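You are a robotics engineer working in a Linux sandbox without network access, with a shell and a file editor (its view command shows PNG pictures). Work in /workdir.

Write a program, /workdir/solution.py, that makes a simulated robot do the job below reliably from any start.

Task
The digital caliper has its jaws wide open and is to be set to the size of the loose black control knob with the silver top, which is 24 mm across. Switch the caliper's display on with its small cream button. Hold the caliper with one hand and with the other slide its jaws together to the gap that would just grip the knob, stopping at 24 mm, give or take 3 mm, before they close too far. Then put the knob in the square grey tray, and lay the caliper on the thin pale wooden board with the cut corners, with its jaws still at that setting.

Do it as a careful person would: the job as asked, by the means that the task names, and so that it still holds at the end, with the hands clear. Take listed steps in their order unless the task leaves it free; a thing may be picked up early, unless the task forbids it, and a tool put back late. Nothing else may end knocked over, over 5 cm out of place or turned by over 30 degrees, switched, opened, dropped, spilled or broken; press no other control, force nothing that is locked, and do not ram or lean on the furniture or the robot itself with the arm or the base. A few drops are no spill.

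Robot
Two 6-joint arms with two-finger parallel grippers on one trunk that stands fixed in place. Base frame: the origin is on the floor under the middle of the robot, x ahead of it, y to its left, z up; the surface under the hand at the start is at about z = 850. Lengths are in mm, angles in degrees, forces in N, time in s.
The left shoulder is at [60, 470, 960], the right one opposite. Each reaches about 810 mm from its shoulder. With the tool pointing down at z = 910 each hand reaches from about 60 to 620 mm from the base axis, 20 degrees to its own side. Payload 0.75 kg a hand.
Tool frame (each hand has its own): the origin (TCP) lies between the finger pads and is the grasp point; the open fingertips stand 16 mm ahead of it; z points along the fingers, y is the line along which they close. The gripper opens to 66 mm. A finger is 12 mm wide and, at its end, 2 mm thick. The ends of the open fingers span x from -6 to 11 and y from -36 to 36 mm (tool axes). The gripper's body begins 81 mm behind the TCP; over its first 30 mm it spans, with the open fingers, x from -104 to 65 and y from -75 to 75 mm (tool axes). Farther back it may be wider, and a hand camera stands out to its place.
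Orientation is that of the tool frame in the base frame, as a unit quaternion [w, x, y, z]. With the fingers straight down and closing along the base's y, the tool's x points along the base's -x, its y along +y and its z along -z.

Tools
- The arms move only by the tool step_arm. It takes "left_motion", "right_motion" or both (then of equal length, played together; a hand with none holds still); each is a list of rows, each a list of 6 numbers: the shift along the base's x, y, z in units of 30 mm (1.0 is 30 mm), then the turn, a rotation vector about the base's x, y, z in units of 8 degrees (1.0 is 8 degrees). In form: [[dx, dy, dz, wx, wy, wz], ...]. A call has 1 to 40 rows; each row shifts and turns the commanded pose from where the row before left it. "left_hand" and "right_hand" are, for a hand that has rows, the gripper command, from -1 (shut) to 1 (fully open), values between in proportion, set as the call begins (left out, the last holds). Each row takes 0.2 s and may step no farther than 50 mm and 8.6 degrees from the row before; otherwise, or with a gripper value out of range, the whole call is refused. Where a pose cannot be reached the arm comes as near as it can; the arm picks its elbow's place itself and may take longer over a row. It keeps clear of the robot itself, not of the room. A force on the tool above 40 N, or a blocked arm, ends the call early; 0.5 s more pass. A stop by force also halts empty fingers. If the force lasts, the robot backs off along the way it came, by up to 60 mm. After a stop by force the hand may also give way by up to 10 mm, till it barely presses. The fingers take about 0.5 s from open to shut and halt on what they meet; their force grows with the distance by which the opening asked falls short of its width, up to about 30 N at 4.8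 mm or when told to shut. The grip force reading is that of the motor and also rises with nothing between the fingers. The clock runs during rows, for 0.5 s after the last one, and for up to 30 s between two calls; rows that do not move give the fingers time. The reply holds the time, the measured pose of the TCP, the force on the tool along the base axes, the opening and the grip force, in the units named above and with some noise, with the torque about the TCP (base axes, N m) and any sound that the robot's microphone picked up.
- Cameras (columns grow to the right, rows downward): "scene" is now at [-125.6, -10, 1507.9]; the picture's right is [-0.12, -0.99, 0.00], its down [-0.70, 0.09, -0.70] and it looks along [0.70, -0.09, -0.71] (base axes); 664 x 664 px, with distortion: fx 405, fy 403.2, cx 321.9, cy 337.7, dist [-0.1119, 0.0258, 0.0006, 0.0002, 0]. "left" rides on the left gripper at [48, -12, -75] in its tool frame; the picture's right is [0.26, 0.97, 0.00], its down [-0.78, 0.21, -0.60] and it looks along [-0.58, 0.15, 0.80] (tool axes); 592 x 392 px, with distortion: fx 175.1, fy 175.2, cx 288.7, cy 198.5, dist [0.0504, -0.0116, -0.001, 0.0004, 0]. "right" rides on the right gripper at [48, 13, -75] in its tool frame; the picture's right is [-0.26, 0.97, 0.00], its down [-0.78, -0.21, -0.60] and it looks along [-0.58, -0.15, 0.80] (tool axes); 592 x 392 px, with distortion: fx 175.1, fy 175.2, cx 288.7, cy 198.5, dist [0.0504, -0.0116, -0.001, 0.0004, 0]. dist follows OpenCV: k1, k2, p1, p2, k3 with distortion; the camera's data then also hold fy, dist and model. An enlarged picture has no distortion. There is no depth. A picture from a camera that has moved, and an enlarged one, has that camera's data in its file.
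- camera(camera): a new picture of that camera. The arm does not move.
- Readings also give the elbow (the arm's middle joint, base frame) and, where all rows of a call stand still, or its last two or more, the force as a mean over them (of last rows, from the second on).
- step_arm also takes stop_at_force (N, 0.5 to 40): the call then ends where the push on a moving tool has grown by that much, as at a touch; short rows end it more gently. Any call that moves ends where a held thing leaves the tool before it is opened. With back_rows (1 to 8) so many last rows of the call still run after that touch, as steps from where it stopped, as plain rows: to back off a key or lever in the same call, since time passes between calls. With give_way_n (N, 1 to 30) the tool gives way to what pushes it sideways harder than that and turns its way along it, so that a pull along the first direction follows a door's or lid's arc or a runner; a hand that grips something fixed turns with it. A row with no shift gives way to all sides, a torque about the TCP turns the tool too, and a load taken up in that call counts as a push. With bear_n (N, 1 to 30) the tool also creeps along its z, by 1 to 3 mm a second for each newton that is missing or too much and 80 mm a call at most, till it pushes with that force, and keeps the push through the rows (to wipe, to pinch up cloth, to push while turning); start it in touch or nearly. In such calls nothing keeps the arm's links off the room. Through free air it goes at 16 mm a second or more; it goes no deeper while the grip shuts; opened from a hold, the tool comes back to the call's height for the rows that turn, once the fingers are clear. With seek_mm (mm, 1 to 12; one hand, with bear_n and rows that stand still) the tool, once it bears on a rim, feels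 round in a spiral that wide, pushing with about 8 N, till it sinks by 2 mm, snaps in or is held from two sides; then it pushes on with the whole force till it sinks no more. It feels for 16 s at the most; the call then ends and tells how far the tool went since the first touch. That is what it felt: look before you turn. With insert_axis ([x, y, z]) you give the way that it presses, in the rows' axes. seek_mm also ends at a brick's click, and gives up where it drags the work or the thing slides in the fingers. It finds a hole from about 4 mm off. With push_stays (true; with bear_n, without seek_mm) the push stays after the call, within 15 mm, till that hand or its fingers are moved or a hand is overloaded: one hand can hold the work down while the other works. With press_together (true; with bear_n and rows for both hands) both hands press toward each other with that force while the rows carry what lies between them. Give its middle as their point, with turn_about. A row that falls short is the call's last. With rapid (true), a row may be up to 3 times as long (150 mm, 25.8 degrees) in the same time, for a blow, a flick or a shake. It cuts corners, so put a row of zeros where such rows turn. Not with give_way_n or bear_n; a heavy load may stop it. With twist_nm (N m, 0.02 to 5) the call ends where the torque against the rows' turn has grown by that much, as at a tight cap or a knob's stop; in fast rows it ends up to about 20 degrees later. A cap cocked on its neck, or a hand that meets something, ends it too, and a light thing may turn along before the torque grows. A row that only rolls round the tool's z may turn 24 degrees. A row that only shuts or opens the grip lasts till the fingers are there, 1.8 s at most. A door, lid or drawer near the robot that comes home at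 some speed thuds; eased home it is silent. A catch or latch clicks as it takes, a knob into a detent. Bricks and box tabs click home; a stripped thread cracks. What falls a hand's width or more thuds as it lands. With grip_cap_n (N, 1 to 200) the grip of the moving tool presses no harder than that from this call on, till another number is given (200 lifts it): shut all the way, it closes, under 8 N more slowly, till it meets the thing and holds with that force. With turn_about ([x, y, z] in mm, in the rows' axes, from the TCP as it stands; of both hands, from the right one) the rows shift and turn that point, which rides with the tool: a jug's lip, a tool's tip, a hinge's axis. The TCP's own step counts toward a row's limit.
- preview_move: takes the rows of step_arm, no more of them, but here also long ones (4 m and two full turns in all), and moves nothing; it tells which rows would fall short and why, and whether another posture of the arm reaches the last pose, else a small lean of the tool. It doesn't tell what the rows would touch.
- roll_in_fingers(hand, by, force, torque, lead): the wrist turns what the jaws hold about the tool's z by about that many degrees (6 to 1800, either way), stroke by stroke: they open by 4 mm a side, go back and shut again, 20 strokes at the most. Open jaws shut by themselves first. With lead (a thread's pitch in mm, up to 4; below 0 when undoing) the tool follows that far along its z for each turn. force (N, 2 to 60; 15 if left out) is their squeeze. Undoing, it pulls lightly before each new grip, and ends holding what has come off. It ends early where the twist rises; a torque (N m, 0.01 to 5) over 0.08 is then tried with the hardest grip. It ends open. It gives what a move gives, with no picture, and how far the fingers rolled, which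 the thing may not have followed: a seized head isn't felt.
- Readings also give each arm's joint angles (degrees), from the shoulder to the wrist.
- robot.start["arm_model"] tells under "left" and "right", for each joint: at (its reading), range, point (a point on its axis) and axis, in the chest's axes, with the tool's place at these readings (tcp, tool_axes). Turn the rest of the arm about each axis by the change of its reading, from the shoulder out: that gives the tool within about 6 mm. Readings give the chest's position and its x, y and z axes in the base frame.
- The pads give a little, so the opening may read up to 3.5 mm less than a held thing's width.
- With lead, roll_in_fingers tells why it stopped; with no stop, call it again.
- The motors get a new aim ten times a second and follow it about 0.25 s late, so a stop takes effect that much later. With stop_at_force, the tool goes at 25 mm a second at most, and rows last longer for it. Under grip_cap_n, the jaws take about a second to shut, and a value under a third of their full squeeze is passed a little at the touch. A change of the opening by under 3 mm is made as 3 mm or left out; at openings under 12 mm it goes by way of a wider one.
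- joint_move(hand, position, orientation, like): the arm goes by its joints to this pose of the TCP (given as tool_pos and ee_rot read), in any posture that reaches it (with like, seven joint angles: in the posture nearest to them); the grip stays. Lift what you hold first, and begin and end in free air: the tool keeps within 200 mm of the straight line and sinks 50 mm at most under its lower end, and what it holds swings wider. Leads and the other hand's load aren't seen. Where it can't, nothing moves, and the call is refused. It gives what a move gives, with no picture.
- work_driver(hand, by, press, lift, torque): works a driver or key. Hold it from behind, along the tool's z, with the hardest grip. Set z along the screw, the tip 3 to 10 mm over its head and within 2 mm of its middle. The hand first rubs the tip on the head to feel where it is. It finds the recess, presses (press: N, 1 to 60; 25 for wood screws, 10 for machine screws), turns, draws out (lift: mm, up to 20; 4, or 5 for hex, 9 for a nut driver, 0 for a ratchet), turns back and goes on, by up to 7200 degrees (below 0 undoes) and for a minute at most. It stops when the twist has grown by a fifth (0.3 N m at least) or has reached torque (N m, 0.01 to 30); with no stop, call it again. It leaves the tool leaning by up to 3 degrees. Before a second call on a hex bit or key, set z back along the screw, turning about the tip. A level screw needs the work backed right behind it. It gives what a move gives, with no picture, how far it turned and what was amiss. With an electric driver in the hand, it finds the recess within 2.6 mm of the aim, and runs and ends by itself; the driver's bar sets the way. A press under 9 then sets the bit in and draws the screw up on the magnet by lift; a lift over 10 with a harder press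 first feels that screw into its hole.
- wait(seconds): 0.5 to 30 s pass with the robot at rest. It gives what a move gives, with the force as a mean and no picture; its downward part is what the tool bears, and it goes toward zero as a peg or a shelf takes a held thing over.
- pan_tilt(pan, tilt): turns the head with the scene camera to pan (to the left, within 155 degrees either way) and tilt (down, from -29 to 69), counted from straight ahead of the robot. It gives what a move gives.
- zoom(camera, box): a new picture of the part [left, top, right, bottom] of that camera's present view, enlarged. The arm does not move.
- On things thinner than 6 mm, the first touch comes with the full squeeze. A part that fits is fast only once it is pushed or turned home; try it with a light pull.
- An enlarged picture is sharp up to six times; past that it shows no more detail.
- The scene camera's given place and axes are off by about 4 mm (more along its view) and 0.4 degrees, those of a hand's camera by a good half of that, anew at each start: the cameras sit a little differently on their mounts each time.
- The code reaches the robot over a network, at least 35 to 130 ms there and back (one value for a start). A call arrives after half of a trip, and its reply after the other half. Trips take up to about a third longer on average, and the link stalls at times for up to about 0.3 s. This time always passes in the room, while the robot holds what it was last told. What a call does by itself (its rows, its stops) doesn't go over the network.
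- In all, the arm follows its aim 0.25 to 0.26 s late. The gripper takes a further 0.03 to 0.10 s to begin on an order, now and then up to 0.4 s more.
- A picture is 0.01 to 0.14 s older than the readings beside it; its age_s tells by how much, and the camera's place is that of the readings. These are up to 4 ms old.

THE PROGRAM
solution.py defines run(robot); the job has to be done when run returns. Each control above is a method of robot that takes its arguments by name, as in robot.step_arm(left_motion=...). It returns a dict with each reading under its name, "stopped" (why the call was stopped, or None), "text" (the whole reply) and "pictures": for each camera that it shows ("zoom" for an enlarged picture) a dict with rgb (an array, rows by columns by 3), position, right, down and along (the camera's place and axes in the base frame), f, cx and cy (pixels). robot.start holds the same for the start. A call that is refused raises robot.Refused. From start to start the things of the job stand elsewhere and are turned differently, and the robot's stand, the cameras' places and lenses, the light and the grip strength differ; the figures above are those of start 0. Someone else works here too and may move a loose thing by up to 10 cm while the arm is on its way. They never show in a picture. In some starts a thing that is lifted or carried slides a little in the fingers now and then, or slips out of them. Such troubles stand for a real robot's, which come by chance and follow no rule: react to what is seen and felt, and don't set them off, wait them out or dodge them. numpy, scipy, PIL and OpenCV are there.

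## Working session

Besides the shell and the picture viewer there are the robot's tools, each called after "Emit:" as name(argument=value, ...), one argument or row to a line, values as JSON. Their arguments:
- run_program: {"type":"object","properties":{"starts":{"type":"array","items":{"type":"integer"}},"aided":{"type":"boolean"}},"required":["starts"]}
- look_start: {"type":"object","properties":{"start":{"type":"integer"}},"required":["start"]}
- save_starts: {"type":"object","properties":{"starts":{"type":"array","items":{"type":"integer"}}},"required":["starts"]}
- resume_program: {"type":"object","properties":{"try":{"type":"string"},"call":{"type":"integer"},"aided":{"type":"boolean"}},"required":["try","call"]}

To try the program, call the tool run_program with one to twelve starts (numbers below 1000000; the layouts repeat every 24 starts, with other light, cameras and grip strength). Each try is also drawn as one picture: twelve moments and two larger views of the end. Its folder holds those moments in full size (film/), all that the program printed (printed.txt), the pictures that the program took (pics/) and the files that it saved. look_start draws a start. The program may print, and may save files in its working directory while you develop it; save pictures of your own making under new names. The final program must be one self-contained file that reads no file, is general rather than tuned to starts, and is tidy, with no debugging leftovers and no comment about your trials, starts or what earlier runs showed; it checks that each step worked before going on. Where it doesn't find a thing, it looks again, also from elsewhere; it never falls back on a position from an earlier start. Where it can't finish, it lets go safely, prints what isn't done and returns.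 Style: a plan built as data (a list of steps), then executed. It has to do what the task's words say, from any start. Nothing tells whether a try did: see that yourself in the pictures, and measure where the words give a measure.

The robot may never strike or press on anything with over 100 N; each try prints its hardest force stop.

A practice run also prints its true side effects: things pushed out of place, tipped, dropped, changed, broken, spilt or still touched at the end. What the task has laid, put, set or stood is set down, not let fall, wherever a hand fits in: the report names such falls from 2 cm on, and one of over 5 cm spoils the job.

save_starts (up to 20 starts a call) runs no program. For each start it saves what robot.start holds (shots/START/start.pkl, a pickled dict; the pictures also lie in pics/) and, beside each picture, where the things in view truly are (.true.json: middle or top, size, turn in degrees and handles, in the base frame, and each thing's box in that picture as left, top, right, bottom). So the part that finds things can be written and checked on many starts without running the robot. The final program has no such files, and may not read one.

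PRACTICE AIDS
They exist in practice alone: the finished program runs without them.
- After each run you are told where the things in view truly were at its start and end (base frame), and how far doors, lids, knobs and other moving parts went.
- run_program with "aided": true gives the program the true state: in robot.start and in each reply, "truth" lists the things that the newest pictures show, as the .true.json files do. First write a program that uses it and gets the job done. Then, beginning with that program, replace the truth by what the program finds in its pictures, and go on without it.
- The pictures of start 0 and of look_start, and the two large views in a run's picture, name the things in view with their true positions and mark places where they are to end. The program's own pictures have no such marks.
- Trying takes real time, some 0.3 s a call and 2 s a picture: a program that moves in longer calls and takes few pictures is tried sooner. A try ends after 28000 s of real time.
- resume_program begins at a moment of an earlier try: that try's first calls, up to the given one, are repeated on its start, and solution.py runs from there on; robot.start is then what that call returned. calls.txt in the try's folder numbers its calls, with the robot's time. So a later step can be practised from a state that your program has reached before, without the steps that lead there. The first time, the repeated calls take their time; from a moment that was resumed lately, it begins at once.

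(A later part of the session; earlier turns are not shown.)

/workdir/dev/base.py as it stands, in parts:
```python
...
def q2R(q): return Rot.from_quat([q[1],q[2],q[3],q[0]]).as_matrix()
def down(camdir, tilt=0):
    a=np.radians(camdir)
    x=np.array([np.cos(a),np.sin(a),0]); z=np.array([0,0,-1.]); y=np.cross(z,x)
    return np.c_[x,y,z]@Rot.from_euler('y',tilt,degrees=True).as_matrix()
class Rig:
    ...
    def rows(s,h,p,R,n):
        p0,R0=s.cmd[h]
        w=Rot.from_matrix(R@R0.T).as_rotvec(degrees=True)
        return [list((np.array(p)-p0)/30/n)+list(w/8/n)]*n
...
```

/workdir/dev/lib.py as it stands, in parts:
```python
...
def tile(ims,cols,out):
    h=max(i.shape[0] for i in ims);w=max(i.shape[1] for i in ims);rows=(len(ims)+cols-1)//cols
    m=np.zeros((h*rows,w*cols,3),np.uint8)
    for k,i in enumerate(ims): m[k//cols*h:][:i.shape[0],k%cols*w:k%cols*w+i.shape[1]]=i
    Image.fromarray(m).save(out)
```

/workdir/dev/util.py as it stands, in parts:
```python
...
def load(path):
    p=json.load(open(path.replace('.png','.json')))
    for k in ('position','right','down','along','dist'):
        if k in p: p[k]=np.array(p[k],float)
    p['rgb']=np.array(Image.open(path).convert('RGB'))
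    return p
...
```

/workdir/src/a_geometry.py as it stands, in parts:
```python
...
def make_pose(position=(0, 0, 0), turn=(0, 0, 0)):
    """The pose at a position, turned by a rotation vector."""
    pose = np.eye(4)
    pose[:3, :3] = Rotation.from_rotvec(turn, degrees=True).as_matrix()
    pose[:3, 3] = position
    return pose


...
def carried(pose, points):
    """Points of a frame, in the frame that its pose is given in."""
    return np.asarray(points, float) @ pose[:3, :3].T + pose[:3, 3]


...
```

```bash
cd /workdir; cat dev/lib.py; cat dev/base.py; cat dev/util.py; cat dev/mont.py; cat solution.py | tail -80
```

```text
import glob,sys,json,pickle,time
sys.path.insert(0,'/workdir/dev')
from util import load
from PIL import Image
for _f in sorted(glob.glob('/workdir/src/[a-y]_*.py')): exec(compile(open(_f).read(),_f,'exec'),globals())
def truth(s):
    T={}
    for c in ['scene','left','right']:
        for t in json.load(open(f'/workdir/shots/{s%24}/pics/000_{c}.true.json'))['things']:
            if 'centre' in t: T.setdefault(t['name'],t)
    return T
def draw(view,model,fit,sc=1):
    im=cv2.resize(view.rgb.astype(np.uint8),None,fx=sc,fy=sc,interpolation=cv2.INTER_CUBIC)
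    P,Tn,_=model(carried(np.linalg.inv(fit.pose),view.eye),fit.gap)
    px,n,o,w,op=match_edges(view,carried(fit.pose,P),Tn@fit.pose[:3,:3].T,2)
    for a,oo,ww,p in zip(px,o,w,op):
        if abs(a).max()<3000: cv2.circle(im,tuple(int(v) for v in ((a+.5)*sc-.5).round()),1,(0,255,0) if abs(oo)<.8 and ww>.3 and p else (255,0,255) if p else (0,128,255),-1)
    return im
def tile(ims,cols,out):
    h=max(i.shape[0] for i in ims);w=max(i.shape[1] for i in ims);rows=(len(ims)+cols-1)//cols
    m=np.zeros((h*rows,w*cols,3),np.uint8)
    for k,i in enumerate(ims): m[k//cols*h:][:i.shape[0],k%cols*w:k%cols*w+i.shape[1]]=i
    Image.fromarray(m).save(out)
import numpy as np, pickle
from scipy.spatial.transform import Rotation as Rot

def proj(p, P):
    d = np.array(P,float)-p['position']
    x,y,z = d@p['right'], d@p['down'], d@p['along']
    x=x/z; y=y/z
    k=p.get('dist',np.zeros(5)); r2=x*x+y*y
    s=1+k[0]*r2+k[1]*r2*r2
    return np.array([p['cx']+p['f']*x*s, p['cy']+p.get('fy',p['f'])*y*s]).T
def q2R(q): return Rot.from_quat([q[1],q[2],q[3],q[0]]).as_matrix()
def down(camdir, tilt=0):
    a=np.radians(camdir)
    x=np.array([np.cos(a),np.sin(a),0]); z=np.array([0,0,-1.]); y=np.cross(z,x)
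    return np.c_[x,y,z]@Rot.from_euler('y',tilt,degrees=True).as_matrix()
class Rig:
    def __init__(s,robot):
        s.r=robot; s.last=robot.start
        s.cmd={h:(np.array(robot.start[h+'_tool_pos']),q2R(robot.start[h+'_ee_rot'])) for h in('left','right')}
        s.pic=dict(robot.start['pictures']); s.log=[]
    def rows(s,h,p,R,n):
        p0,R0=s.cmd[h]
        w=Rot.from_matrix(R@R0.T).as_rotvec(degrees=True)
        return [list((np.array(p)-p0)/30/n)+list(w/8/n)]*n
    def go(s,h,p,R=None,step=25,hold=2,grip=None,**kw):
        p0,R0=s.cmd[h]
        if R is None: R=R0
        ang=np.degrees(Rot.from_matrix(R@R0.T).magnitude())
        n=int(max(1,np.ceil(np.linalg.norm(np.array(p)-p0)/step),np.ceil(ang/8)))
        a={h+'_motion':s.rows(h,p,R,n)+[[0]*6]*hold}
        if grip is not None: a[h+'_hand']=grip
        s.last=r=s.r.step_arm(**a,**kw)
        s.cmd[h]=(np.array(p,float),R)
        e=Rot.from_matrix(q2R(r[h+'_ee_rot'])@R.T).as_rotvec(degrees=True)
        print(h,'go',np.round(p,1),'err',np.round(np.array(r[h+'_tool_pos'])-p,1),np.round(e,1),'F',r[h+'_force'],'w',r[h+'_width'],'j',r[h+'_joint angles'],r['stopped'])
        return r
    def cam(s,c,tag=''):
        r=s.r.camera(camera=c); s.pic[c]=p=r['pictures'][c]
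        s.log.append((tag,c,p,{k:v for k,v in s.last.items() if k!='pictures'},r.get('truth')))
        return p
    def zoom(s,c,P,half,tag=''):
        u=proj(s.pic[c],P); h,w=s.pic[c]['rgb'].shape[:2]
        hy=half*h/w
        u=np.clip(u,[half,hy],[w-half,h-hy])
        r=s.r.zoom(camera=c,box=[int(u[0]-half),int(u[1]-hy),int(u[0]+half),int(u[1]+hy)])
        p=r['pictures']['zoom']
        s.log.append((tag,c+'zoom',p,{k:v for k,v in s.last.items() if k!='pictures'},r.get('truth')))
        return p
    def save(s): pickle.dump(s.log,open('log.pkl','wb'))
import json, numpy as np, cv2
from PIL import Image
def load(path):
    p=json.load(open(path.replace('.png','.json')))
    for k in ('position','right','down','along','dist'):
        if k in p: p[k]=np.array(p[k],float)
    p['rgb']=np.array(Image.open(path).convert('RGB'))
    return p
def proj(p,P):
    d=np.asarray(P,float)-p['position']
    x,y,z=d@p['right'],d@p['down'],d@p['along']
    x=x/z;y=y/z
    k=p.get('dist',np.zeros(5)); r2=x*x+y*y
    s=1+k[0]*r2+k[1]*r2*r2
    xd=x*s+2*k[2]*x*y+k[3]*(r2+2*x*x); yd=y*s+k[2]*(r2+2*y*y)+2*k[3]*x*y
    return np.stack([p['cx']+p['f']*xd,p['cy']+p.get('fy',p['f'])*yd],-1)
def ortho(p,o,ex,ey,nx,ny):
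    X,Y=np.meshgrid(np.arange(nx),np.arange(ny))
    P=np.array(o)+X[...,None]*np.array(ex)+Y[...,None]*np.array(ey)
    u=proj(p,P).astype(np.float32)
    return cv2.remap(p['rgb'],u[...,0],u[...,1],cv2.INTER_CUBIC)
import sys
from PIL import Image, ImageDraw
# usage: mont.py out cols scale files...
out,cols,sc=sys.argv[1],int(sys.argv[2]),float(sys.argv[3])
fs=sys.argv[4:]
ims=[Image.open(f).convert('RGB') for f in fs]
ims=[i.resize((int(i.width*sc),int(i.height*sc)),Image.LANCZOS) for i in ims]
w=max(i.width for i in ims);h=max(i.height for i in ims)
rows=(len(ims)+cols-1)//cols
m=Image.new('RGB',(w*cols,h*rows))
for k,i in enumerate(ims):
    ImageDraw.Draw(i).text((3,3),'/'.join(fs[k].replace('/pics','').split('/')[-2:]),fill=(255,0,255))
    m.paste(i,((k%cols)*w,(k//cols)*h))
m.save(out)
    k=p.get('dist',np.zeros(5)); r2=x*x+y*y
    s=1+k[0]*r2+k[1]*r2*r2
    return np.array([p['cx']+p['f']*x*s, p['cy']+p.get('fy',p['f'])*y*s]).T
def q2R(q): return Rot.from_quat([q[1],q[2],q[3],q[0]]).as_matrix()
def down(camdir, tilt=0):
    a=np.radians(camdir)
    x=np.array([np.cos(a),np.sin(a),0]); z=np.array([0,0,-1.]); y=np.cross(z,x)
    return np.c_[x,y,z]@Rot.from_euler('y',tilt,degrees=True).as_matrix()
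class Rig:
    def __init__(s,robot):
        s.r=robot; s.last=robot.start
        s.cmd={h:(np.array(robot.start[h+'_tool_pos']),q2R(robot.start[h+'_ee_rot'])) for h in('left','right')}
        s.pic=dict(robot.start['pictures']); s.log=[]
    def rows(s,h,p,R,n):
        p0,R0=s.cmd[h]
        w=Rot.from_matrix(R@R0.T).as_rotvec(degrees=True)
        return [list((np.array(p)-p0)/30/n)+list(w/8/n)]*n
    def go(s,h,p,R=None,step=25,hold=2,grip=None,**kw):
        p0,R0=s.cmd[h]
        if R is None: R=R0
        ang=np.degrees(Rot.from_matrix(R@R0.T).magnitude())
        n=int(max(1,np.ceil(np.linalg.norm(np.array(p)-p0)/step),np.ceil(ang/8)))
        a={h+'_motion':s.rows(h,p,R,n)+[[0]*6]*hold}
        if grip is not None: a[h+'_hand']=grip
        s.last=r=s.r.step_arm(**a,**kw)
        s.cmd[h]=(np.array(p,float),R)
        e=Rot.from_matrix(q2R(r[h+'_ee_rot'])@R.T).as_rotvec(degrees=True)
        print(h,'go',np.round(p,1),'err',np.round(np.array(r[h+'_tool_pos'])-p,1),np.round(e,1),'F',r[h+'_force'],'w',r[h+'_width'],'j',r[h+'_joint angles'],r['stopped'])
        return r
    def cam(s,c,tag=''):
        r=s.r.camera(camera=c); s.pic[c]=p=r['pictures'][c]
        s.log.append((tag,c,p,{k:v for k,v in s.last.items() if k!='pictures'},r.get('truth')))
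        return p
    def zoom(s,c,P,half,tag=''):
        u=proj(s.pic[c],P); h,w=s.pic[c]['rgb'].shape[:2]
        hy=half*h/w
        u=np.clip(u,[half,hy],[w-half,h-hy])
        r=s.r.zoom(camera=c,box=[int(u[0]-half),int(u[1]-hy),int(u[0]+half),int(u[1]+hy)])
        p=r['pictures']['zoom']
        s.log.append((tag,c+'zoom',p,{k:v for k,v in s.last.items() if k!='pictures'},r.get('truth')))
        return p
    def save(s): pickle.dump(s.log,open('log.pkl','wb'))
def look(g,h,C,delta,tag):
    p=g.cam(h,tag);v=View(p)
    f=fit_edges(v,caliper_model,C,70,(100,0,5),(6,3,.01),(10,7,5,3,2))
    rd=np.eye(4);rd[:3,:3]=q2R(g.last[h+'_ee_rot']);rd[:3,3]=g.last[h+'_tool_pos']
    true=C@np.linalg.inv(f.pose)@rd@make_pose(delta)
    off=true[:3,3]-rd[:3,3]
    print('  look',tag,'off',off.round(1),Rot.from_matrix(true[:3,:3]@rd[:3,:3].T).as_rotvec(degrees=True).round(1),'tip',carried(true,(3.8,0,16)).round(1),f.matched,round(f.support,2))
    return off,true
def fingers(g,h):
    v=View(g.cam(h,'fing'));rd=np.eye(4);rd[:3,:3]=q2R(g.last[h+'_ee_rot']);rd[:3,3]=g.last[h+'_tool_pos']
    f=fit_edges(v,finger_model(g.last[h+'_width']),rd,0,(0,0,16),(3,.1,.01),(14,10,6,4,2))
    d=(np.linalg.inv(rd)@f.pose)[:3,3];print('fingers',h,d.round(1),f.matched,f.support);return d
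def step(g,h,d,hold=2,**kw):
    r=g.r.step_arm(**{h+'_motion':[list(np.array(d)/30)+[0,0,0]]*kw.pop('n',1)+[[0]*6]*hold},**kw)
    dd=np.array(r[h+'_tool_pos'])-g.last[h+'_tool_pos'];dt=r['clock']-g.last['clock'];g.last=r
    print(' step',d,'->',dd.round(1),'z',r[h+'_tool_pos'][2],'F',r.get(h+'_mean force',r[h+'_force']),round(dt,1),r['stopped'] or '')
    return r
def run(robot):
    g=Rig(robot)
    C=flat_pose((0,0),-90);C[:2,3]=np.array([347.4,-24])-(C[:3,:3]@CALIPER_MIDDLE)[:2]
    g.go('left',[300,400,1060],down(180))
    g.go('right',[360,-20,920],down(220,-15))
    d=fingers(g,'right');look(g,'right',C,d,'a')
    for ax in range(3):
        for sg,n in((1,4),(-1,6),(1,4)):
            for _ in range(n): step(g,'right',[2*sg*(k==ax) for k in range(3)])
            look(g,'right',C,d,f'{ax}{sg}')
    g.last=robot.wait(seconds=3);print(g.last['right_tool_pos'])
    step(g,'right',[-7,0,0],n=10)
    step(g,'right',[0,0,-10],n=4)
    look(g,'right',C,d,'low')
    r=step(g,'right',[0,0,-2],n=25,hold=0,stop_at_force=4);print(r['text'][:100])
    look(g,'right',C,d,'touch')
    for _ in range(4): step(g,'right',[0,0,-3])
    look(g,'right',C,d,'press')
    for _ in range(9): step(g,'right',[0,0,3])
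    look(g,'right',C,d,'up')
    g.save()
```

View /workdir/start0/pics/000_scene.png

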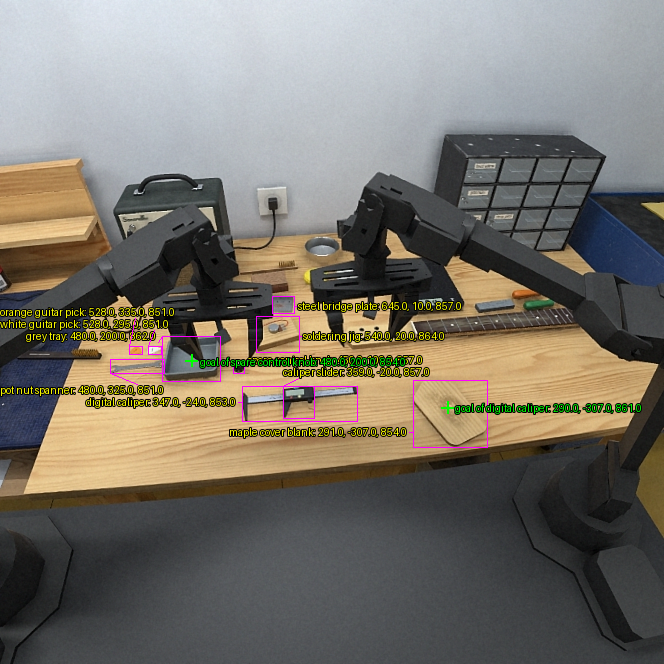

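```bash
cd /workdir; cat runs/007_start0/printed.txt | head -90; ls runs/007_start0/pics; python3 -c "
import pickle
s=pickle.load(open('shots/0/start.pkl','rb'))
print(s.keys()); print(s['arm_model']); print(s['text'])
"
```

```text
left go [ 300  400 1060] err [0.7 0.6 3.7] [-0.5  0.6  0.2] F [10.5, -3.7, 6.4] w 65.9 j [15.6, -20.3, 0.0, 110.0, 0.6, 90.7, 15.8] None
right go [360 -20 920] err [-2.8 -4.   0.9] [0.2 0.9 0.1] F [-6.8, -9.3, 1.7] w 65.9 j [57.7, 29.2, 0.0, 76.0, -4.2, 61.0, 19.3] None
fingers right [-1.1 -1.6 -0.1] 46 0.6764705882352942
  look a off [ 0.5 -3.7  0.8] [-0.1  1.4  1.7] tip [357.4 -27.4 905.2] 203 0.82
 step [2, 0, 0] -> [ 1.3 -0.6 -1.2] z 919.7 F [-9.51, -13.71, -0.5] 1.4 
 step [2, 0, 0] -> [2.3 0.5 0.9] z 920.6 F [-8.88, -13.33, -0.43] 1.2 
 step [2, 0, 0] -> [ 2.4 -0.2 -0.4] z 920.2 F [-10.29, -14.78, -1.41] 1.2 
 step [2, 0, 0] -> [ 1.7  1.1 -0.4] z 919.8 F [-10.46, -15.27, -2.11] 1.2 
  look 01 off [ 0.5 -4.   0.8] [-0.1  1.3  1.6] tip [365.2 -26.8 904.1] 207 0.79
 step [-2, 0, 0] -> [ 0.1  0.1 -0.1] z 919.7 F [-2.18, -2.99, 2.08] 1.2 
 step [-2, 0, 0] -> [-2.   0.2 -1. ] z 918.7 F [4.03, 5.36, 4.21] 1.2 
 step [-2, 0, 0] -> [-1.9 -0.2 -1.7] z 917.0 F [4.71, 6.88, 3.38] 1.2 
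 step [-2, 0, 0] -> [-2.2  0.  -2.3] z 914.7 F [5.86, 7.91, 2.89] 1.2 
 step [-2, 0, 0] -> [-2.  -0.3 -1.5] z 913.2 F [6.62, 9.76, 1.98] 1.2 
 step [-2, 0, 0] -> [-1.3  0.5 -0.3] z 912.9 F [6.46, 9.48, 1.41] 1.2 
  look 0-1 off [ 0.9 -4.3  0.9] [-0.2  1.6  1.6] tip [356.1 -27.1 897.4] 181 0.75
 step [2, 0, 0] -> [-0.1 -0.1 -0.1] z 912.8 F [3.9, 6.6, 0.56] 1.3 
 step [2, 0, 0] -> [ 1.7 -0.8  0.2] z 913.0 F [-0.97, -0.72, -1.73] 1.2 
 step [2, 0, 0] -> [ 1.  -0.7  0.4] z 913.4 F [-5.51, -7.94, -3.27] 1.2 
 step [2, 0, 0] -> [2.9 0.4 2.2] z 915.6 F [-8.18, -11.33, -3.15] 1.2 
  look 01 off [ 0.7 -3.9  0.8] [-0.1  1.7  1.7] tip [361.4 -27.8 900. ] 182 0.74
 step [0, 2, 0] -> [0.7 1.4 2.9] z 918.5 F [-8.73, -13.83, -2.71] 1.2 
 step [0, 2, 0] -> [0.9 1.2 1.5] z 920.0 F [-9.33, -15.72, -2.49] 1.2 
 step [0, 2, 0] -> [ 0.   2.5 -0.3] z 919.7 F [-9.17, -15.65, -2.15] 1.2 
 step [0, 2, 0] -> [-0.3  2.2  0.1] z 919.8 F [-9.39, -15.82, -1.94] 1.2 
  look 11 off [ 0.7 -4.2  0.9] [-0.1  1.5  1.6] tip [362.8 -20.6 904.2] 217 0.82
 step [0, -2, 0] -> [ 0.   0.  -0.1] z 919.7 F [-1.35, -2.1, 2.35] 1.3 
 step [0, -2, 0] -> [-0.5 -1.  -1.7] z 918.0 F [3.56, 6.44, 4.14] 1.2 
 step [0, -2, 0] -> [-0.1 -2.5 -3.3] z 914.7 F [5.22, 9.41, 2.64] 1.2 
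 step [0, -2, 0] -> [ 0.  -1.9 -2.4] z 912.3 F [6.48, 11.2, 2.14] 1.2 
 step [0, -2, 0] -> [-0.8 -3.1 -4.3] z 908.0 F [8.09, 14.14, 0.8] 1.2 
 step [0, -2, 0] -> [-0.1 -1.2 -2. ] z 906.0 F [9.62, 16.27, -0.22] 1.2 
  look 1-1 off [ 0.7 -3.9  0.7] [-0.1  1.7  1.6] tip [361.  -30.4 890.3] 165 0.73
 step [0, 2, 0] -> [0.1 0.  0.3] z 906.3 F [-0.02, 1.46, -3.84] 1.3 
 step [0, 2, 0] -> [0.8 1.1 2. ] z 908.3 F [-3.63, -6.29, -5.28] 1.2 
 step [0, 2, 0] -> [0.4 2.4 3.8] z 912.1 F [-5.32, -9.17, -4.04] 1.2 
 step [0, 2, 0] -> [0.5 2.  2.9] z 915.0 F [-7.16, -11.98, -3.5] 1.1 
  look 11 off [ 0.6 -4.2  0.7] [-0.1  1.6  1.7] tip [362.9 -25.  899.3] 192 0.77
 step [0, 0, 2] -> [0.2 0.1 1.3] z 916.3 F [-7.3, -11.19, -3.67] 1.3 
 step [0, 0, 2] -> [-0.7  0.   0.5] z 916.8 F [-5.81, -10.28, -3.72] 1.2 
 step [0, 0, 2] -> [0.1 0.1 1. ] z 917.8 F [-5.97, -10.29, -3.91] 1.2 
 step [0, 0, 2] -> [-0.1  0.1  1.3] z 919.1 F [-5.82, -9.96, -4.56] 1.2 
  look 21 off [ 1.1 -3.8  0.5] [-0.2  1.9  1.7] tip [362.8 -24.4 903.1] 199 0.78
 step [0, 0, -2] -> [0.1 0.2 0.2] z 919.3 F [-2.78, -4.36, -1.13] 1.3 
 step [0, 0, -2] -> [0.5 0.6 0.6] z 919.9 F [-0.46, -1.02, 1.29] 1.2 
 step [0, 0, -2] -> [ 0.2  0.8 -0.6] z 919.3 F [4.51, 6.67, 3.47] 1.2 
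 step [0, 0, -2] -> [ 0.   0.3 -0.8] z 918.5 F [4.53, 6.28, 3.91] 1.2 
 step [0, 0, -2] -> [ 0.2 -0.1 -1.2] z 917.3 F [3.89, 5.47, 4.52] 1.2 
 step [0, 0, -2] -> [-0.5 -0.5 -1.9] z 915.4 F [2.71, 3.99, 4.06] 1.2 
  look 2-1 off [ 0.8 -3.9  0.5] [-0.1  1.7  1.7] tip [363.1 -23.  899.5] 188 0.75
 step [0, 0, 2] -> [-0.1 -0.1 -0.2] z 915.2 F [1.1, 1.42, 1.43] 1.3 
 step [0, 0, 2] -> [-0.4 -0.3 -0.4] z 914.8 F [-1.11, -1.88, -0.68] 1.2 
 step [0, 0, 2] -> [-0.5 -0.9  0.9] z 915.7 F [-6.58, -10.45, -3.78] 1.1 
 step [0, 0, 2] -> [0.  0.4 0.8] z 916.5 F [-6.2, -10.25, -4.07] 1.2 
  look 21 off [ 0.8 -3.8  0.6] [-0.1  1.6  1.7] tip [362.1 -23.9 900.7] 190 0.75
[362.0, -19.9, 917.4]
 step [-7, 0, 0] -> [-69.5  -0.4  -8. ] z 909.4 F [8.79, 17.55, -1.25] 3.0 
 step [0, 0, -10] -> [  0.8   1.2 -20. ] z 889.4 F [1.44, 1.44, 5.42] 1.8 
  look low off [ 0.1 -4.6  0.4] [-0.3  0.4  1.3] tip [293.5 -23.3 873.4] 185 0.62
 step [0, 0, -2] -> [ -0.5   0.6 -20.5] z 868.9 F [3.1, 5.0, 0.5] 3.2 stopped in row 13 (right hand): the force on the tool changed by as much as was asked; the commanded pose now lies on the row's line, as far along as the tool got
clock: 69.3
left_tool_pos: [299.0, 401.2, 1064.7]
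left_ee_rot: [0.0, -0.003, 1.0, -0.006]
left_force
  look touch off [ 0.4 -4.5  0.2] [-0.4  0.5  1.1] tip [293.3 -22.6 852.7] 171 0.61
 step [0, 0, -3] -> [-0.4 -0.9  0.2] z 869.1 F [-0.83, -2.18, 0.5] 1.3 
 step [0, 0, -3] -> [ 0.   0.  -0.1] z 869.0 F [-0.67, 0.04, 4.07] 1.2 
 step [0, 0, -3] -> [0.2 0.2 0. ] z 869.0 F [1.01, 2.89, 10.29] 1.2 
 step [0, 0, -3] -> [0.2 0.1 0. ] z 869.0 F [0.21, 2.25, 15.15] 1.2 
  look press off [ 0.4 -4.6  0.7] [-0.4  0.8  1. ] tip [293.2 -23.3 853.2] 173 0.62
 step [0, 0, 3] -> [-0.1 -0.1  0.1] z 869.1 F [-1.27, -0.46, 11.66] 1.3 
 step [0, 0, 3] -> [0. 0. 0.] z 869.1 F [-1.95, -2.66, 6.08] 1.2 
 step [0, 0, 3] -> [-0.3 -0.2  0. ] z 869.1 F [-2.08, -4.41, 0.77] 1.1 
 step [0, 0, 3] -> [-0.7 -1.4 -0.3] z 868.8 F [-4.71, -10.28, -1.33] 1.2 
 step [0, 0, 3] -> [-0.2 -0.6  0.9] z 869.7 F [-4.3, -8.97, -2.47] 1.2 
 step [0, 0, 3] -> [-0.4 -0.4  0.2] z 869.9 F [-3.72, -7.33, -4.15] 1.2 
 step [0, 0, 3] -> [-0.1  0.   1. ] z 870.9 F [-0.63, -1.7, -3.73] 1.2 
 step [0, 0, 3] -> [-0.5 -1.2  0.3] z 871.2 F [-1.62, -2.16, -6.26] 1.2 
 step [0, 0, 3] -> [-0.3 -0.6  1. ] z 872.2 F [-0.96, -1.56, -7.45] 1.2 
  look up off [-0.  -4.5  0.4] [-0.3  0.6  1.2] tip [290.  -28.3 856.1] 161 0.59
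000_left.json
000_left.png
000_right.json
000_right.png
000_scene.json
000_scene.png
004_right.json
004_right.png
005_right.json
005_right.png
010_right.json
010_right.png
019_right.json
019_right.png
025_right.json
025_right.png
030_right.json
030_right.png
039_right.json
039_right.png
044_right.json
044_right.png
050_right.json
050_right.png
058_right.json
058_right.png
064_right.json
064_right.png
069_right.json
069_right.png
072_right.json
072_right.png
077_right.json
077_right.png
089_right.json
089_right.png
dict_keys(['stopped', 'text', 'clock', 'left_tool_pos', 'left_ee_rot', 'left_force', 'left_moment', 'left_width', 'left_grasp_force', 'left_joint angles', 'left_elbow', 'right_tool_pos', 'right_ee_rot', 'right_force', 'right_moment', 'right_width', 'right_grasp_force', 'right_joint angles', 'right_elbow', 'chest position', 'chest axes', 'head pan, tilt', 'pictures', 'arm_model'])
{'left': {'at': [60.49, 17.64, 0.0, 60.3, 0.02, 102.71, 60.34], 'range': [[-175.0, 175.0], [-104.0, 70.0], [0.0, 0.0], [2.0, 178.0], [-175.0, 175.0], [-105.0, 126.0], [-175.0, 175.0]], 'point': [[60.0, 470.0, -48.0], [60.0, 470.0, 0.0], [60.0, 470.0, 0.0], [132.7, 341.5, 267.8], [229.1, 171.3, 309.6], [277.2, 86.2, 330.5], [276.6, 87.2, 225.8]], 'axis': [[0.0, 0.0, -1.0], [0.8703, 0.4926, 0.0], [0.0, 0.0, 0.0], [0.8703, 0.4926, 0.0], [-0.4817, 0.8511, -0.209], [0.8703, 0.4925, -0.0004], [0.0059, -0.0097, 0.9999]], 'slides': [False, False, False, False, False, False, False], 'tcp': [276.1, 88.1, 130.8], 'tool_axes': [[-1.0, 0.0018, 0.0051], [0.0019, 1.0, 0.0096], [-0.0051, 0.0097, -0.9999]]}, 'right': {'at': [59.81, 12.04, 0.0, 64.18, -0.02, 104.48, 59.69], 'range': [[-175.0, 175.0], [-104.0, 70.0], [0.0, 0.0], [2.0, 178.0], [-175.0, 175.0], [-105.0, 126.0], [-175.0, 175.0]], 'point': [[60.0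, -470.0, -48.1], [60.0, -470.0, 0.0], [60.0, -470.0, 0.0], [120.8, -365.6, 281.0], [218.4, -197.7, 328.6], [267.3, -113.7, 352.4], [266.7, -114.8, 247.7]], 'axis': [[0.0, 0.0, 1.0], [-0.8643, 0.5029, 0.0], [0.0, 0.0, 0.0], [-0.8643, 0.5029, 0.0], [0.4884, 0.8395, 0.2382], [-0.8643, 0.503, -0.0004], [-0.0058, -0.0107, -0.9999]], 'slides': [False, False, False, False, False, False, False], 'tcp': [266.2, -115.9, 152.7], 'tool_axes': [[-1.0, -0.0012, 0.005], [-0.0013, 0.9999, -0.0107], [-0.005, -0.0107, -0.9999]]}}
clock: 0.0
left_tool_pos: [276.2, 88.0, 1090.8]
left_ee_rot: [-0.003, 0.001, 1.0, 0.005]
left_force: [-0.6, 0.6, 0.0]
left_moment: [-0.03, -0.04, 0.01]
left_width: 65.9
left_grasp_force: 0.1
left_joint angles: [60.5, 17.6, 0.0, 60.3, 0.0, 102.7, 60.3]
left_elbow: [132.9, 340.9, 1228.0]
right_tool_pos: [266.2, -115.9, 1112.7]
right_ee_rot: [-0.003, -0.001, 1.0, -0.005]
right_force: [0.0, 0.7, -0.3]
right_moment: [0.03, 0.0, 0.01]
right_width: 65.9
right_grasp_force: 0.0
right_joint angles: [59.8, 12.0, 0.0, 64.2, 0.0, 104.5, 59.7]
right_elbow: [121.1, -365.8, 1241.1]
chest position: [0.0, 0.2, 960.0]
chest axes: [[1.0, -0.0002, 0.0], [0.0002, 1.0, 0.0], [0.0, 0.0, 1.0]]
head pan, tilt: [-7.0, 45.2]
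```

```bash
cd /workdir; cat > dev/exp_fric.py <<'EOF'
def run(robot):
    g=Rig(robot)
    rng=np.random.default_rng(1)
    L=[]
    def both(T,step=25,hold=2):
        n=1
        for h,(p,R) in T.items():
            p0,R0=g.cmd[h]
            n=int(max(n,np.ceil(np.linalg.norm(p-p0)/step),np.ceil(np.degrees(Rot.from_matrix(R@R0.T).magnitude())/7)))
        a={h+'_motion':g.rows(h,p,R,n)+[[0]*6]*hold for h,(p,R) in T.items()}
        r=robot.step_arm(**a)
        g.cmd.update(T)
        L.append((dict(g.cmd),{k:v for k,v in r.items() if k not in('pictures','truth')}))
        if r['stopped']: print(r['stopped'])
    for base in ({'left':(np.array([350,120,930.]),down(90,-35)),'right':(np.array([350,-130,930.]),down(270,-35))},
                 {'left':(np.array([500,200,960.]),down(150,-25)),'right':(np.array([300,-280,930.]),down(200,0))}):
        both(base)
        for k in range(30):
            s=[1,.4,.15][k%3]
            both({h:(p+s*rng.uniform(-25,25,3),Rot.from_rotvec(s*rng.uniform(-6,6,3),degrees=True).as_matrix()@R) for h,(p,R) in base.items()},step=12,hold=[0,2][k%2])
    pickle.dump((robot.start['arm_model'],robot.start['chest position'],L),open('log.pkl','wb'))
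EOF
cat dev/base.py dev/exp_fric.py > solution.py
```

```text
(no output)
```

Emit:
run_program(
  starts=[0,1,2],
  aided=true,
)

```text
start 0: the program ran to its end; ended at 84 s after 62 calls; force stops 0; side effects: none; picture: runs/008_start0/film.png
truly, at the start (base frame, mm): digital caliper middle [347.0, -24.0, 853.0], turned -90.0 degrees; caliper slider middle [359.0, -20.0, 857.0], slid to 70.0 (shut 0.0, open 149.0); spare control knob middle [450.0, 100.0, 857.0], turned -90.0 degrees; grey tray top [480.0, 200.0, 854.0], turned -90.0 degrees; maple cover blank middle [291.0, -307.0, 854.0], turned 19.0 degrees; grey tray middle [480.0, 200.0, 862.0], turned -90.0 degrees; soldering jig middle [540.0, 20.0, 864.0], turned -75.0 degrees; pot nut spanner middle [480.0, 325.0, 851.0], turned -88.0 degrees; white guitar pick middle [528.0, 295.0, 851.0], turned -86.0 degrees; orange guitar pick middle [528.0, 335.0, 851.0], turned -122.0 degrees; steel bridge plate middle [645.0, 10.0, 857.0], turned -98.0 degrees
truly, at the end (base frame, mm): digital caliper middle [347.0, -24.0, 853.0], turned -90.0 degrees; caliper slider middle [359.0, -20.0, 857.0], slid to 70.0 (shut 0.0, open 149.0); spare control knob middle [450.0, 100.0, 857.0], turned -90.0 degrees; grey tray top [480.0, 200.0, 854.0], turned -90.0 degrees; maple cover blank middle [291.0, -307.0, 854.0], turned 19.0 degrees; grey tray middle [480.0, 200.0, 862.0], turned -90.0 degrees; white guitar pick middle [528.0, 295.0, 851.0], turned -86.0 degrees; pot nut spanner middle [480.0, 325.0, 851.0], turned -88.0 degrees; orange guitar pick middle [528.0, 335.0, 851.0], turned -122.0 degrees; soldering jig middle [540.0, 20.0, 864.0], turned -75.0 degrees; steel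 bridge plate middle [645.0, 10.0, 857.0], turned -98.0 degrees; amplifier volume knob middle [720.0, 278.0, 1053.0], turned to 0.0 degrees (shut 0.0, open 300.0); silver jack plug middle [708.0, 324.0, 1053.0], turned -90.0 degrees; spare guitar neck middle [505.0, -453.0, 863.0], turned -90.0 degrees; large sanding block middle [725.0, 25.0, 864.0], turned -84.0 degrees; bench amplifier middle [800.0, 240.0, 996.0], turned -90.0 degrees
truly, parts that move: caliper slider slides from 0 (shut) to 149 (open) mm: 70 at the start, 70 to 70 on the way, 70 at the end; kitchen scale tare button slides from 0 (shut) to 2 (open) mm: -0 at the start, -0 to -0 on the way, -0 at the end; amplifier volume knob turns from 0 (shut) to 300 (open) degrees: 0 at the start, 0 to 0 on the way, 0 at the end

start 1: the program ran to its end; ended at 87 s after 62 calls; force stops 0; side effects: none; picture: runs/008_start1/film.png
truly, at the start (base frame, mm): digital caliper middle [331.0, -18.0, 853.0], turned -95.0 degrees; caliper slider middle [342.0, -15.0, 857.0], slid to 70.0 (shut 0.0, open 149.0); spare control knob middle [449.0, 92.0, 857.0], turned 19.0 degrees; grey tray top [552.0, 136.0, 854.0], turned -113.0 degrees; maple cover blank middle [357.0, -356.0, 854.0], turned 4.0 degrees; soldering jig middle [540.0, -30.0, 864.0], turned -75.0 degrees; pot nut spanner middle [480.0, 275.0, 851.0], turned -88.0 degrees; grey tray middle [552.0, 136.0, 862.0], turned -113.0 degrees; white guitar pick middle [528.0, 245.0, 851.0], turned -85.0 degrees; orange guitar pick middle [528.0, 285.0, 851.0], turned -121.0 degrees
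truly, at the end (base frame, mm): digital caliper middle [331.0, -18.0, 853.0], turned -95.0 degrees; caliper slider middle [342.0, -15.0, 857.0], slid to 70.0 (shut 0.0, open 149.0); spare control knob middle [449.0, 92.0, 857.0], turned 19.0 degrees; grey tray top [552.0, 136.0, 854.0], turned -113.0 degrees; maple cover blank middle [357.0, -356.0, 854.0], turned 4.0 degrees; white guitar pick middle [528.0, 245.0, 851.0], turned -85.0 degrees; grey tray middle [552.0, 136.0, 862.0], turned -113.0 degrees; pot nut spanner middle [480.0, 275.0, 851.0], turned -88.0 degrees; orange guitar pick middle [528.0, 285.0, 851.0], turned -121.0 degrees; soldering jig middle [540.0, -30.0, 864.0], turned -75.0 degrees; amplifier volume knob middle [720.0, 228.0, 1053.0], turned to 0.0 degrees (shut 0.0, open 300.0); silver jack plug middle [708.0, 274.0, 1053.0], turned -90.0 degrees; brass wire brush middle [532.0, 469.0, 862.0], turned -97.0 degrees; steel bridge plate middle [645.0, -40.0, 857.0], turned -98.0 degrees; bench amplifier middle [800.0, 190.0, 996.0], turned -90.0 degrees; instrument lead middle [698.0, 431.0, 886.0]
truly, parts that move: caliper slider slides from 0 (shut) to 149 (open) mm: 70 at the start, 70 to 70 on the way, 70 at the end; amplifier volume knob turns from 0 (shut) to 300 (open) degrees: 0 at the start, 0 to 0 on the way, 0 at the end

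start 2: the program ran to its end; ended at 87 s after 62 calls; force stops 0; side effects: none; picture: runs/008_start2/film.png
truly, at the start (base frame, mm): digital caliper middle [397.0, -24.0, 853.0], turned -90.0 degrees; caliper slider middle [409.0, -20.0, 857.0], slid to 70.0 (shut 0.0, open 149.0); spare control knob middle [500.0, 100.0, 857.0], turned -90.0 degrees; grey tray top [572.0, 193.0, 854.0], turned 97.0 degrees; maple cover blank middle [425.0, -248.0, 854.0], turned -121.0 degrees; grey tray middle [572.0, 193.0, 862.0], turned 97.0 degrees; soldering jig middle [590.0, 20.0, 864.0], turned -75.0 degrees; pot nut spanner middle [530.0, 325.0, 851.0], turned -88.0 degrees; white guitar pick middle [578.0, 295.0, 851.0], turned -86.0 degrees
truly, at the end (base frame, mm): digital caliper middle [397.0, -24.0, 853.0], turned -90.0 degrees; caliper slider middle [409.0, -20.0, 857.0], slid to 70.0 (shut 0.0, open 149.0); spare control knob middle [500.0, 100.0, 857.0], turned -90.0 degrees; grey tray top [572.0, 193.0, 854.0], turned 97.0 degrees; maple cover blank middle [425.0, -248.0, 854.0], turned -121.0 degrees; grey tray middle [572.0, 193.0, 862.0], turned 97.0 degrees; white guitar pick middle [578.0, 295.0, 851.0], turned -86.0 degrees; pot nut spanner middle [530.0, 325.0, 851.0], turned -88.0 degrees; orange guitar pick middle [578.0, 335.0, 851.0], turned -122.0 degrees; soldering jig middle [590.0, 20.0, 864.0], turned -75.0 degrees; steel bridge plate middle [695.0, 10.0, 857.0], turned -98.0 degrees; amplifier volume knob middle [770.0, 278.0, 1053.0], turned to 0.0 degrees (shut 0.0, open 300.0); silver jack plug middle [758.0, 324.0, 1053.0], turned -90.0 degrees; spare guitar neck middle [555.0, -453.0, 863.0], turned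 -90.0 degrees; brass wire brush middle [582.0, 519.0, 862.0], turned -98.0 degrees; large sanding block middle [775.0, 25.0, 864.0], turned -84.0 degrees
truly, parts that move: caliper slider slides from 0 (shut) to 149 (open) mm: 70 at the start, 70 to 70 on the way, 70 at the end; amplifier volume knob turns from 0 (shut) to 300 (open) degrees: 0 at the start, 0 to 0 on the way, 0 at the end
```

```bash
cd /workdir; cat > dev/fric.py <<'EOF'
exec(open('dev/lib.py').read())
import matplotlib; matplotlib.use('Agg'); import matplotlib.pyplot as plt
from base import q2R
K=[0,1,3,4,5,6]
def jac(m,q):
    T=np.eye(4);cols=[]
    for k in K:
        p=np.array(m['point'][k]);a=np.array(m['axis'][k])
        cols.append((carried(T,p),T[:3,:3]@a))
        T=T@make_pose(p)@make_pose(turn=a*(q[k]-m['at'][k]))@make_pose(-p)
    tcp=carried(T,m['tcp'])
    return np.array([np.r_[np.cross(a,tcp-p)*np.pi/180,a] for p,a in cols]).T,tcp
def tw(a,b): return np.r_[b[0]-a[0],Rotation.from_matrix(b[1]@a[1].T).as_rotvec(degrees=True)]
fig,ax=plt.subplots(6,6,figsize=(20,15))
for s in range(3):
    M,cp,L=pickle.load(open(f'runs/008_start{s}/log.pkl','rb'))
    for hi,h in enumerate(('left','right')):
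        prev=None;D=[]
        for c,r in L:
            q=np.array(r[h+'_joint angles']);rd=(np.array(r[h+'_tool_pos']),q2R(r[h+'_ee_rot']))
            J,tcp=jac(M[h],q)
            lead=np.linalg.solve(J,tw(rd,c[h]))
            if prev is not None: D.append(np.r_[q[K]-prev,lead])
            prev=q[K]
        D=np.array(D)
        print(s,h,'fkerr',(tcp+cp-rd[0]).round(1))
        for j in range(6):
            a=ax[j,s*2+hi];a.plot(np.clip(D[:30,j],-4,4),D[:30,6+j],'b.');a.plot(np.clip(D[30:,j],-4,4),D[30:,6+j],'r.');a.grid();a.set_title(f'{s} {h} j{j}')
plt.tight_layout();plt.savefig('pics/fric.png',dpi=75)
EOF
python3 dev/fric.py
```

```text
Traceback (most recent call last):
  File "/workdir/dev/fric.py", line 2, in <module>
    import matplotlib; matplotlib.use('Agg'); import matplotlib.pyplot as plt
    ^^^^^^^^^^^^^^^^^
ModuleNotFoundError: No module named 'matplotlib'
```

```bash
cd /workdir; python3 - <<'EOF'
s=open('dev/fric.py').read()
s=s.replace("import matplotlib; matplotlib.use('Agg'); import matplotlib.pyplot as plt\n","")
s=s.replace("fig,ax=plt.subplots(6,6,figsize=(20,15))","ims=[None]*36")
s=s.replace("""            a=ax[j,s*2+hi];a.plot(np.clip(D[:30,j],-4,4),D[:30,6+j],'b.');a.plot(np.clip(D[30:,j],-4,4),D[30:,6+j],'r.');a.grid();a.set_title(f'{s} {h} j{j}')""",
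"""            im=np.full((160,220,3),255,np.uint8);ims[j*6+s*2+hi]=im
            for v in range(-2,3): cv2.line(im,(0,80-v*30),(215,80-v*30),(200,200,200) if v else (0,0,0))
            cv2.line(im,(110,0),(110,160),(0,0,0))
            for k,d in enumerate(D): cv2.circle(im,(int(110+25*np.clip(d[j],-4,4)),int(80-30*d[6+j])),2,(0,0,255) if k<30 else (255,0,0),-1)
            cv2.putText(im,f'{s} {h} j{j}',(2,12),0,.4,(0,0,0))""")
s=s.replace("plt.tight_layout();plt.savefig('pics/fric.png',dpi=75)","tile(ims,6,'pics/fric.png')")
open('dev/fric.py','w').write(s)
EOF
python3 dev/fric.py
```

```text
0 left fkerr [-0.2 -0.   0.2]
0 right fkerr [-0.2  0.3 -0.4]
1 left fkerr [-0.1 -0.4 -0.1]
1 right fkerr [ 0.1 -0.   0.1]
2 left fkerr [-0.2 -0.7  0.3]
2 right fkerr [-0.5 -0.1 -0. ]
```

View /workdir/pics/fric.png

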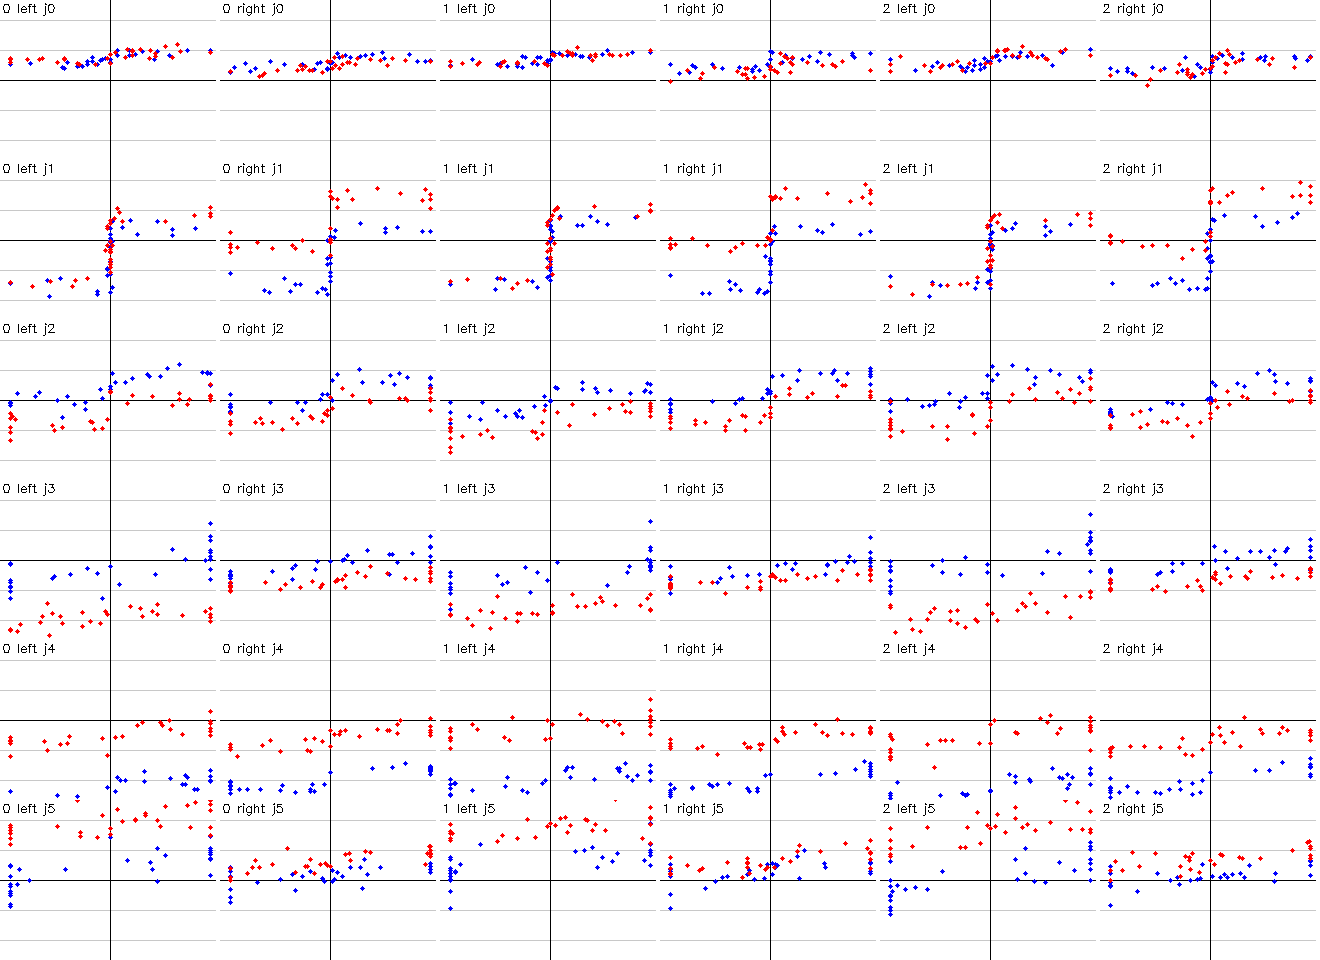

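```bash
cd /workdir; python3 dev/mont.py pics/m.png 4 0.5 runs/006_start{0,1,2,3,4,5,6,7,8,9,10,11}/pics/005_*.png; cat runs/006_start0/calls.txt | cut -c1-200
```

```text
1 3.4 s step_arm
2 4.5 s pan_tilt
3 4.6 s camera
4 4.7 s zoom
5 4.8 s zoom
6 4.9 s zoom
```

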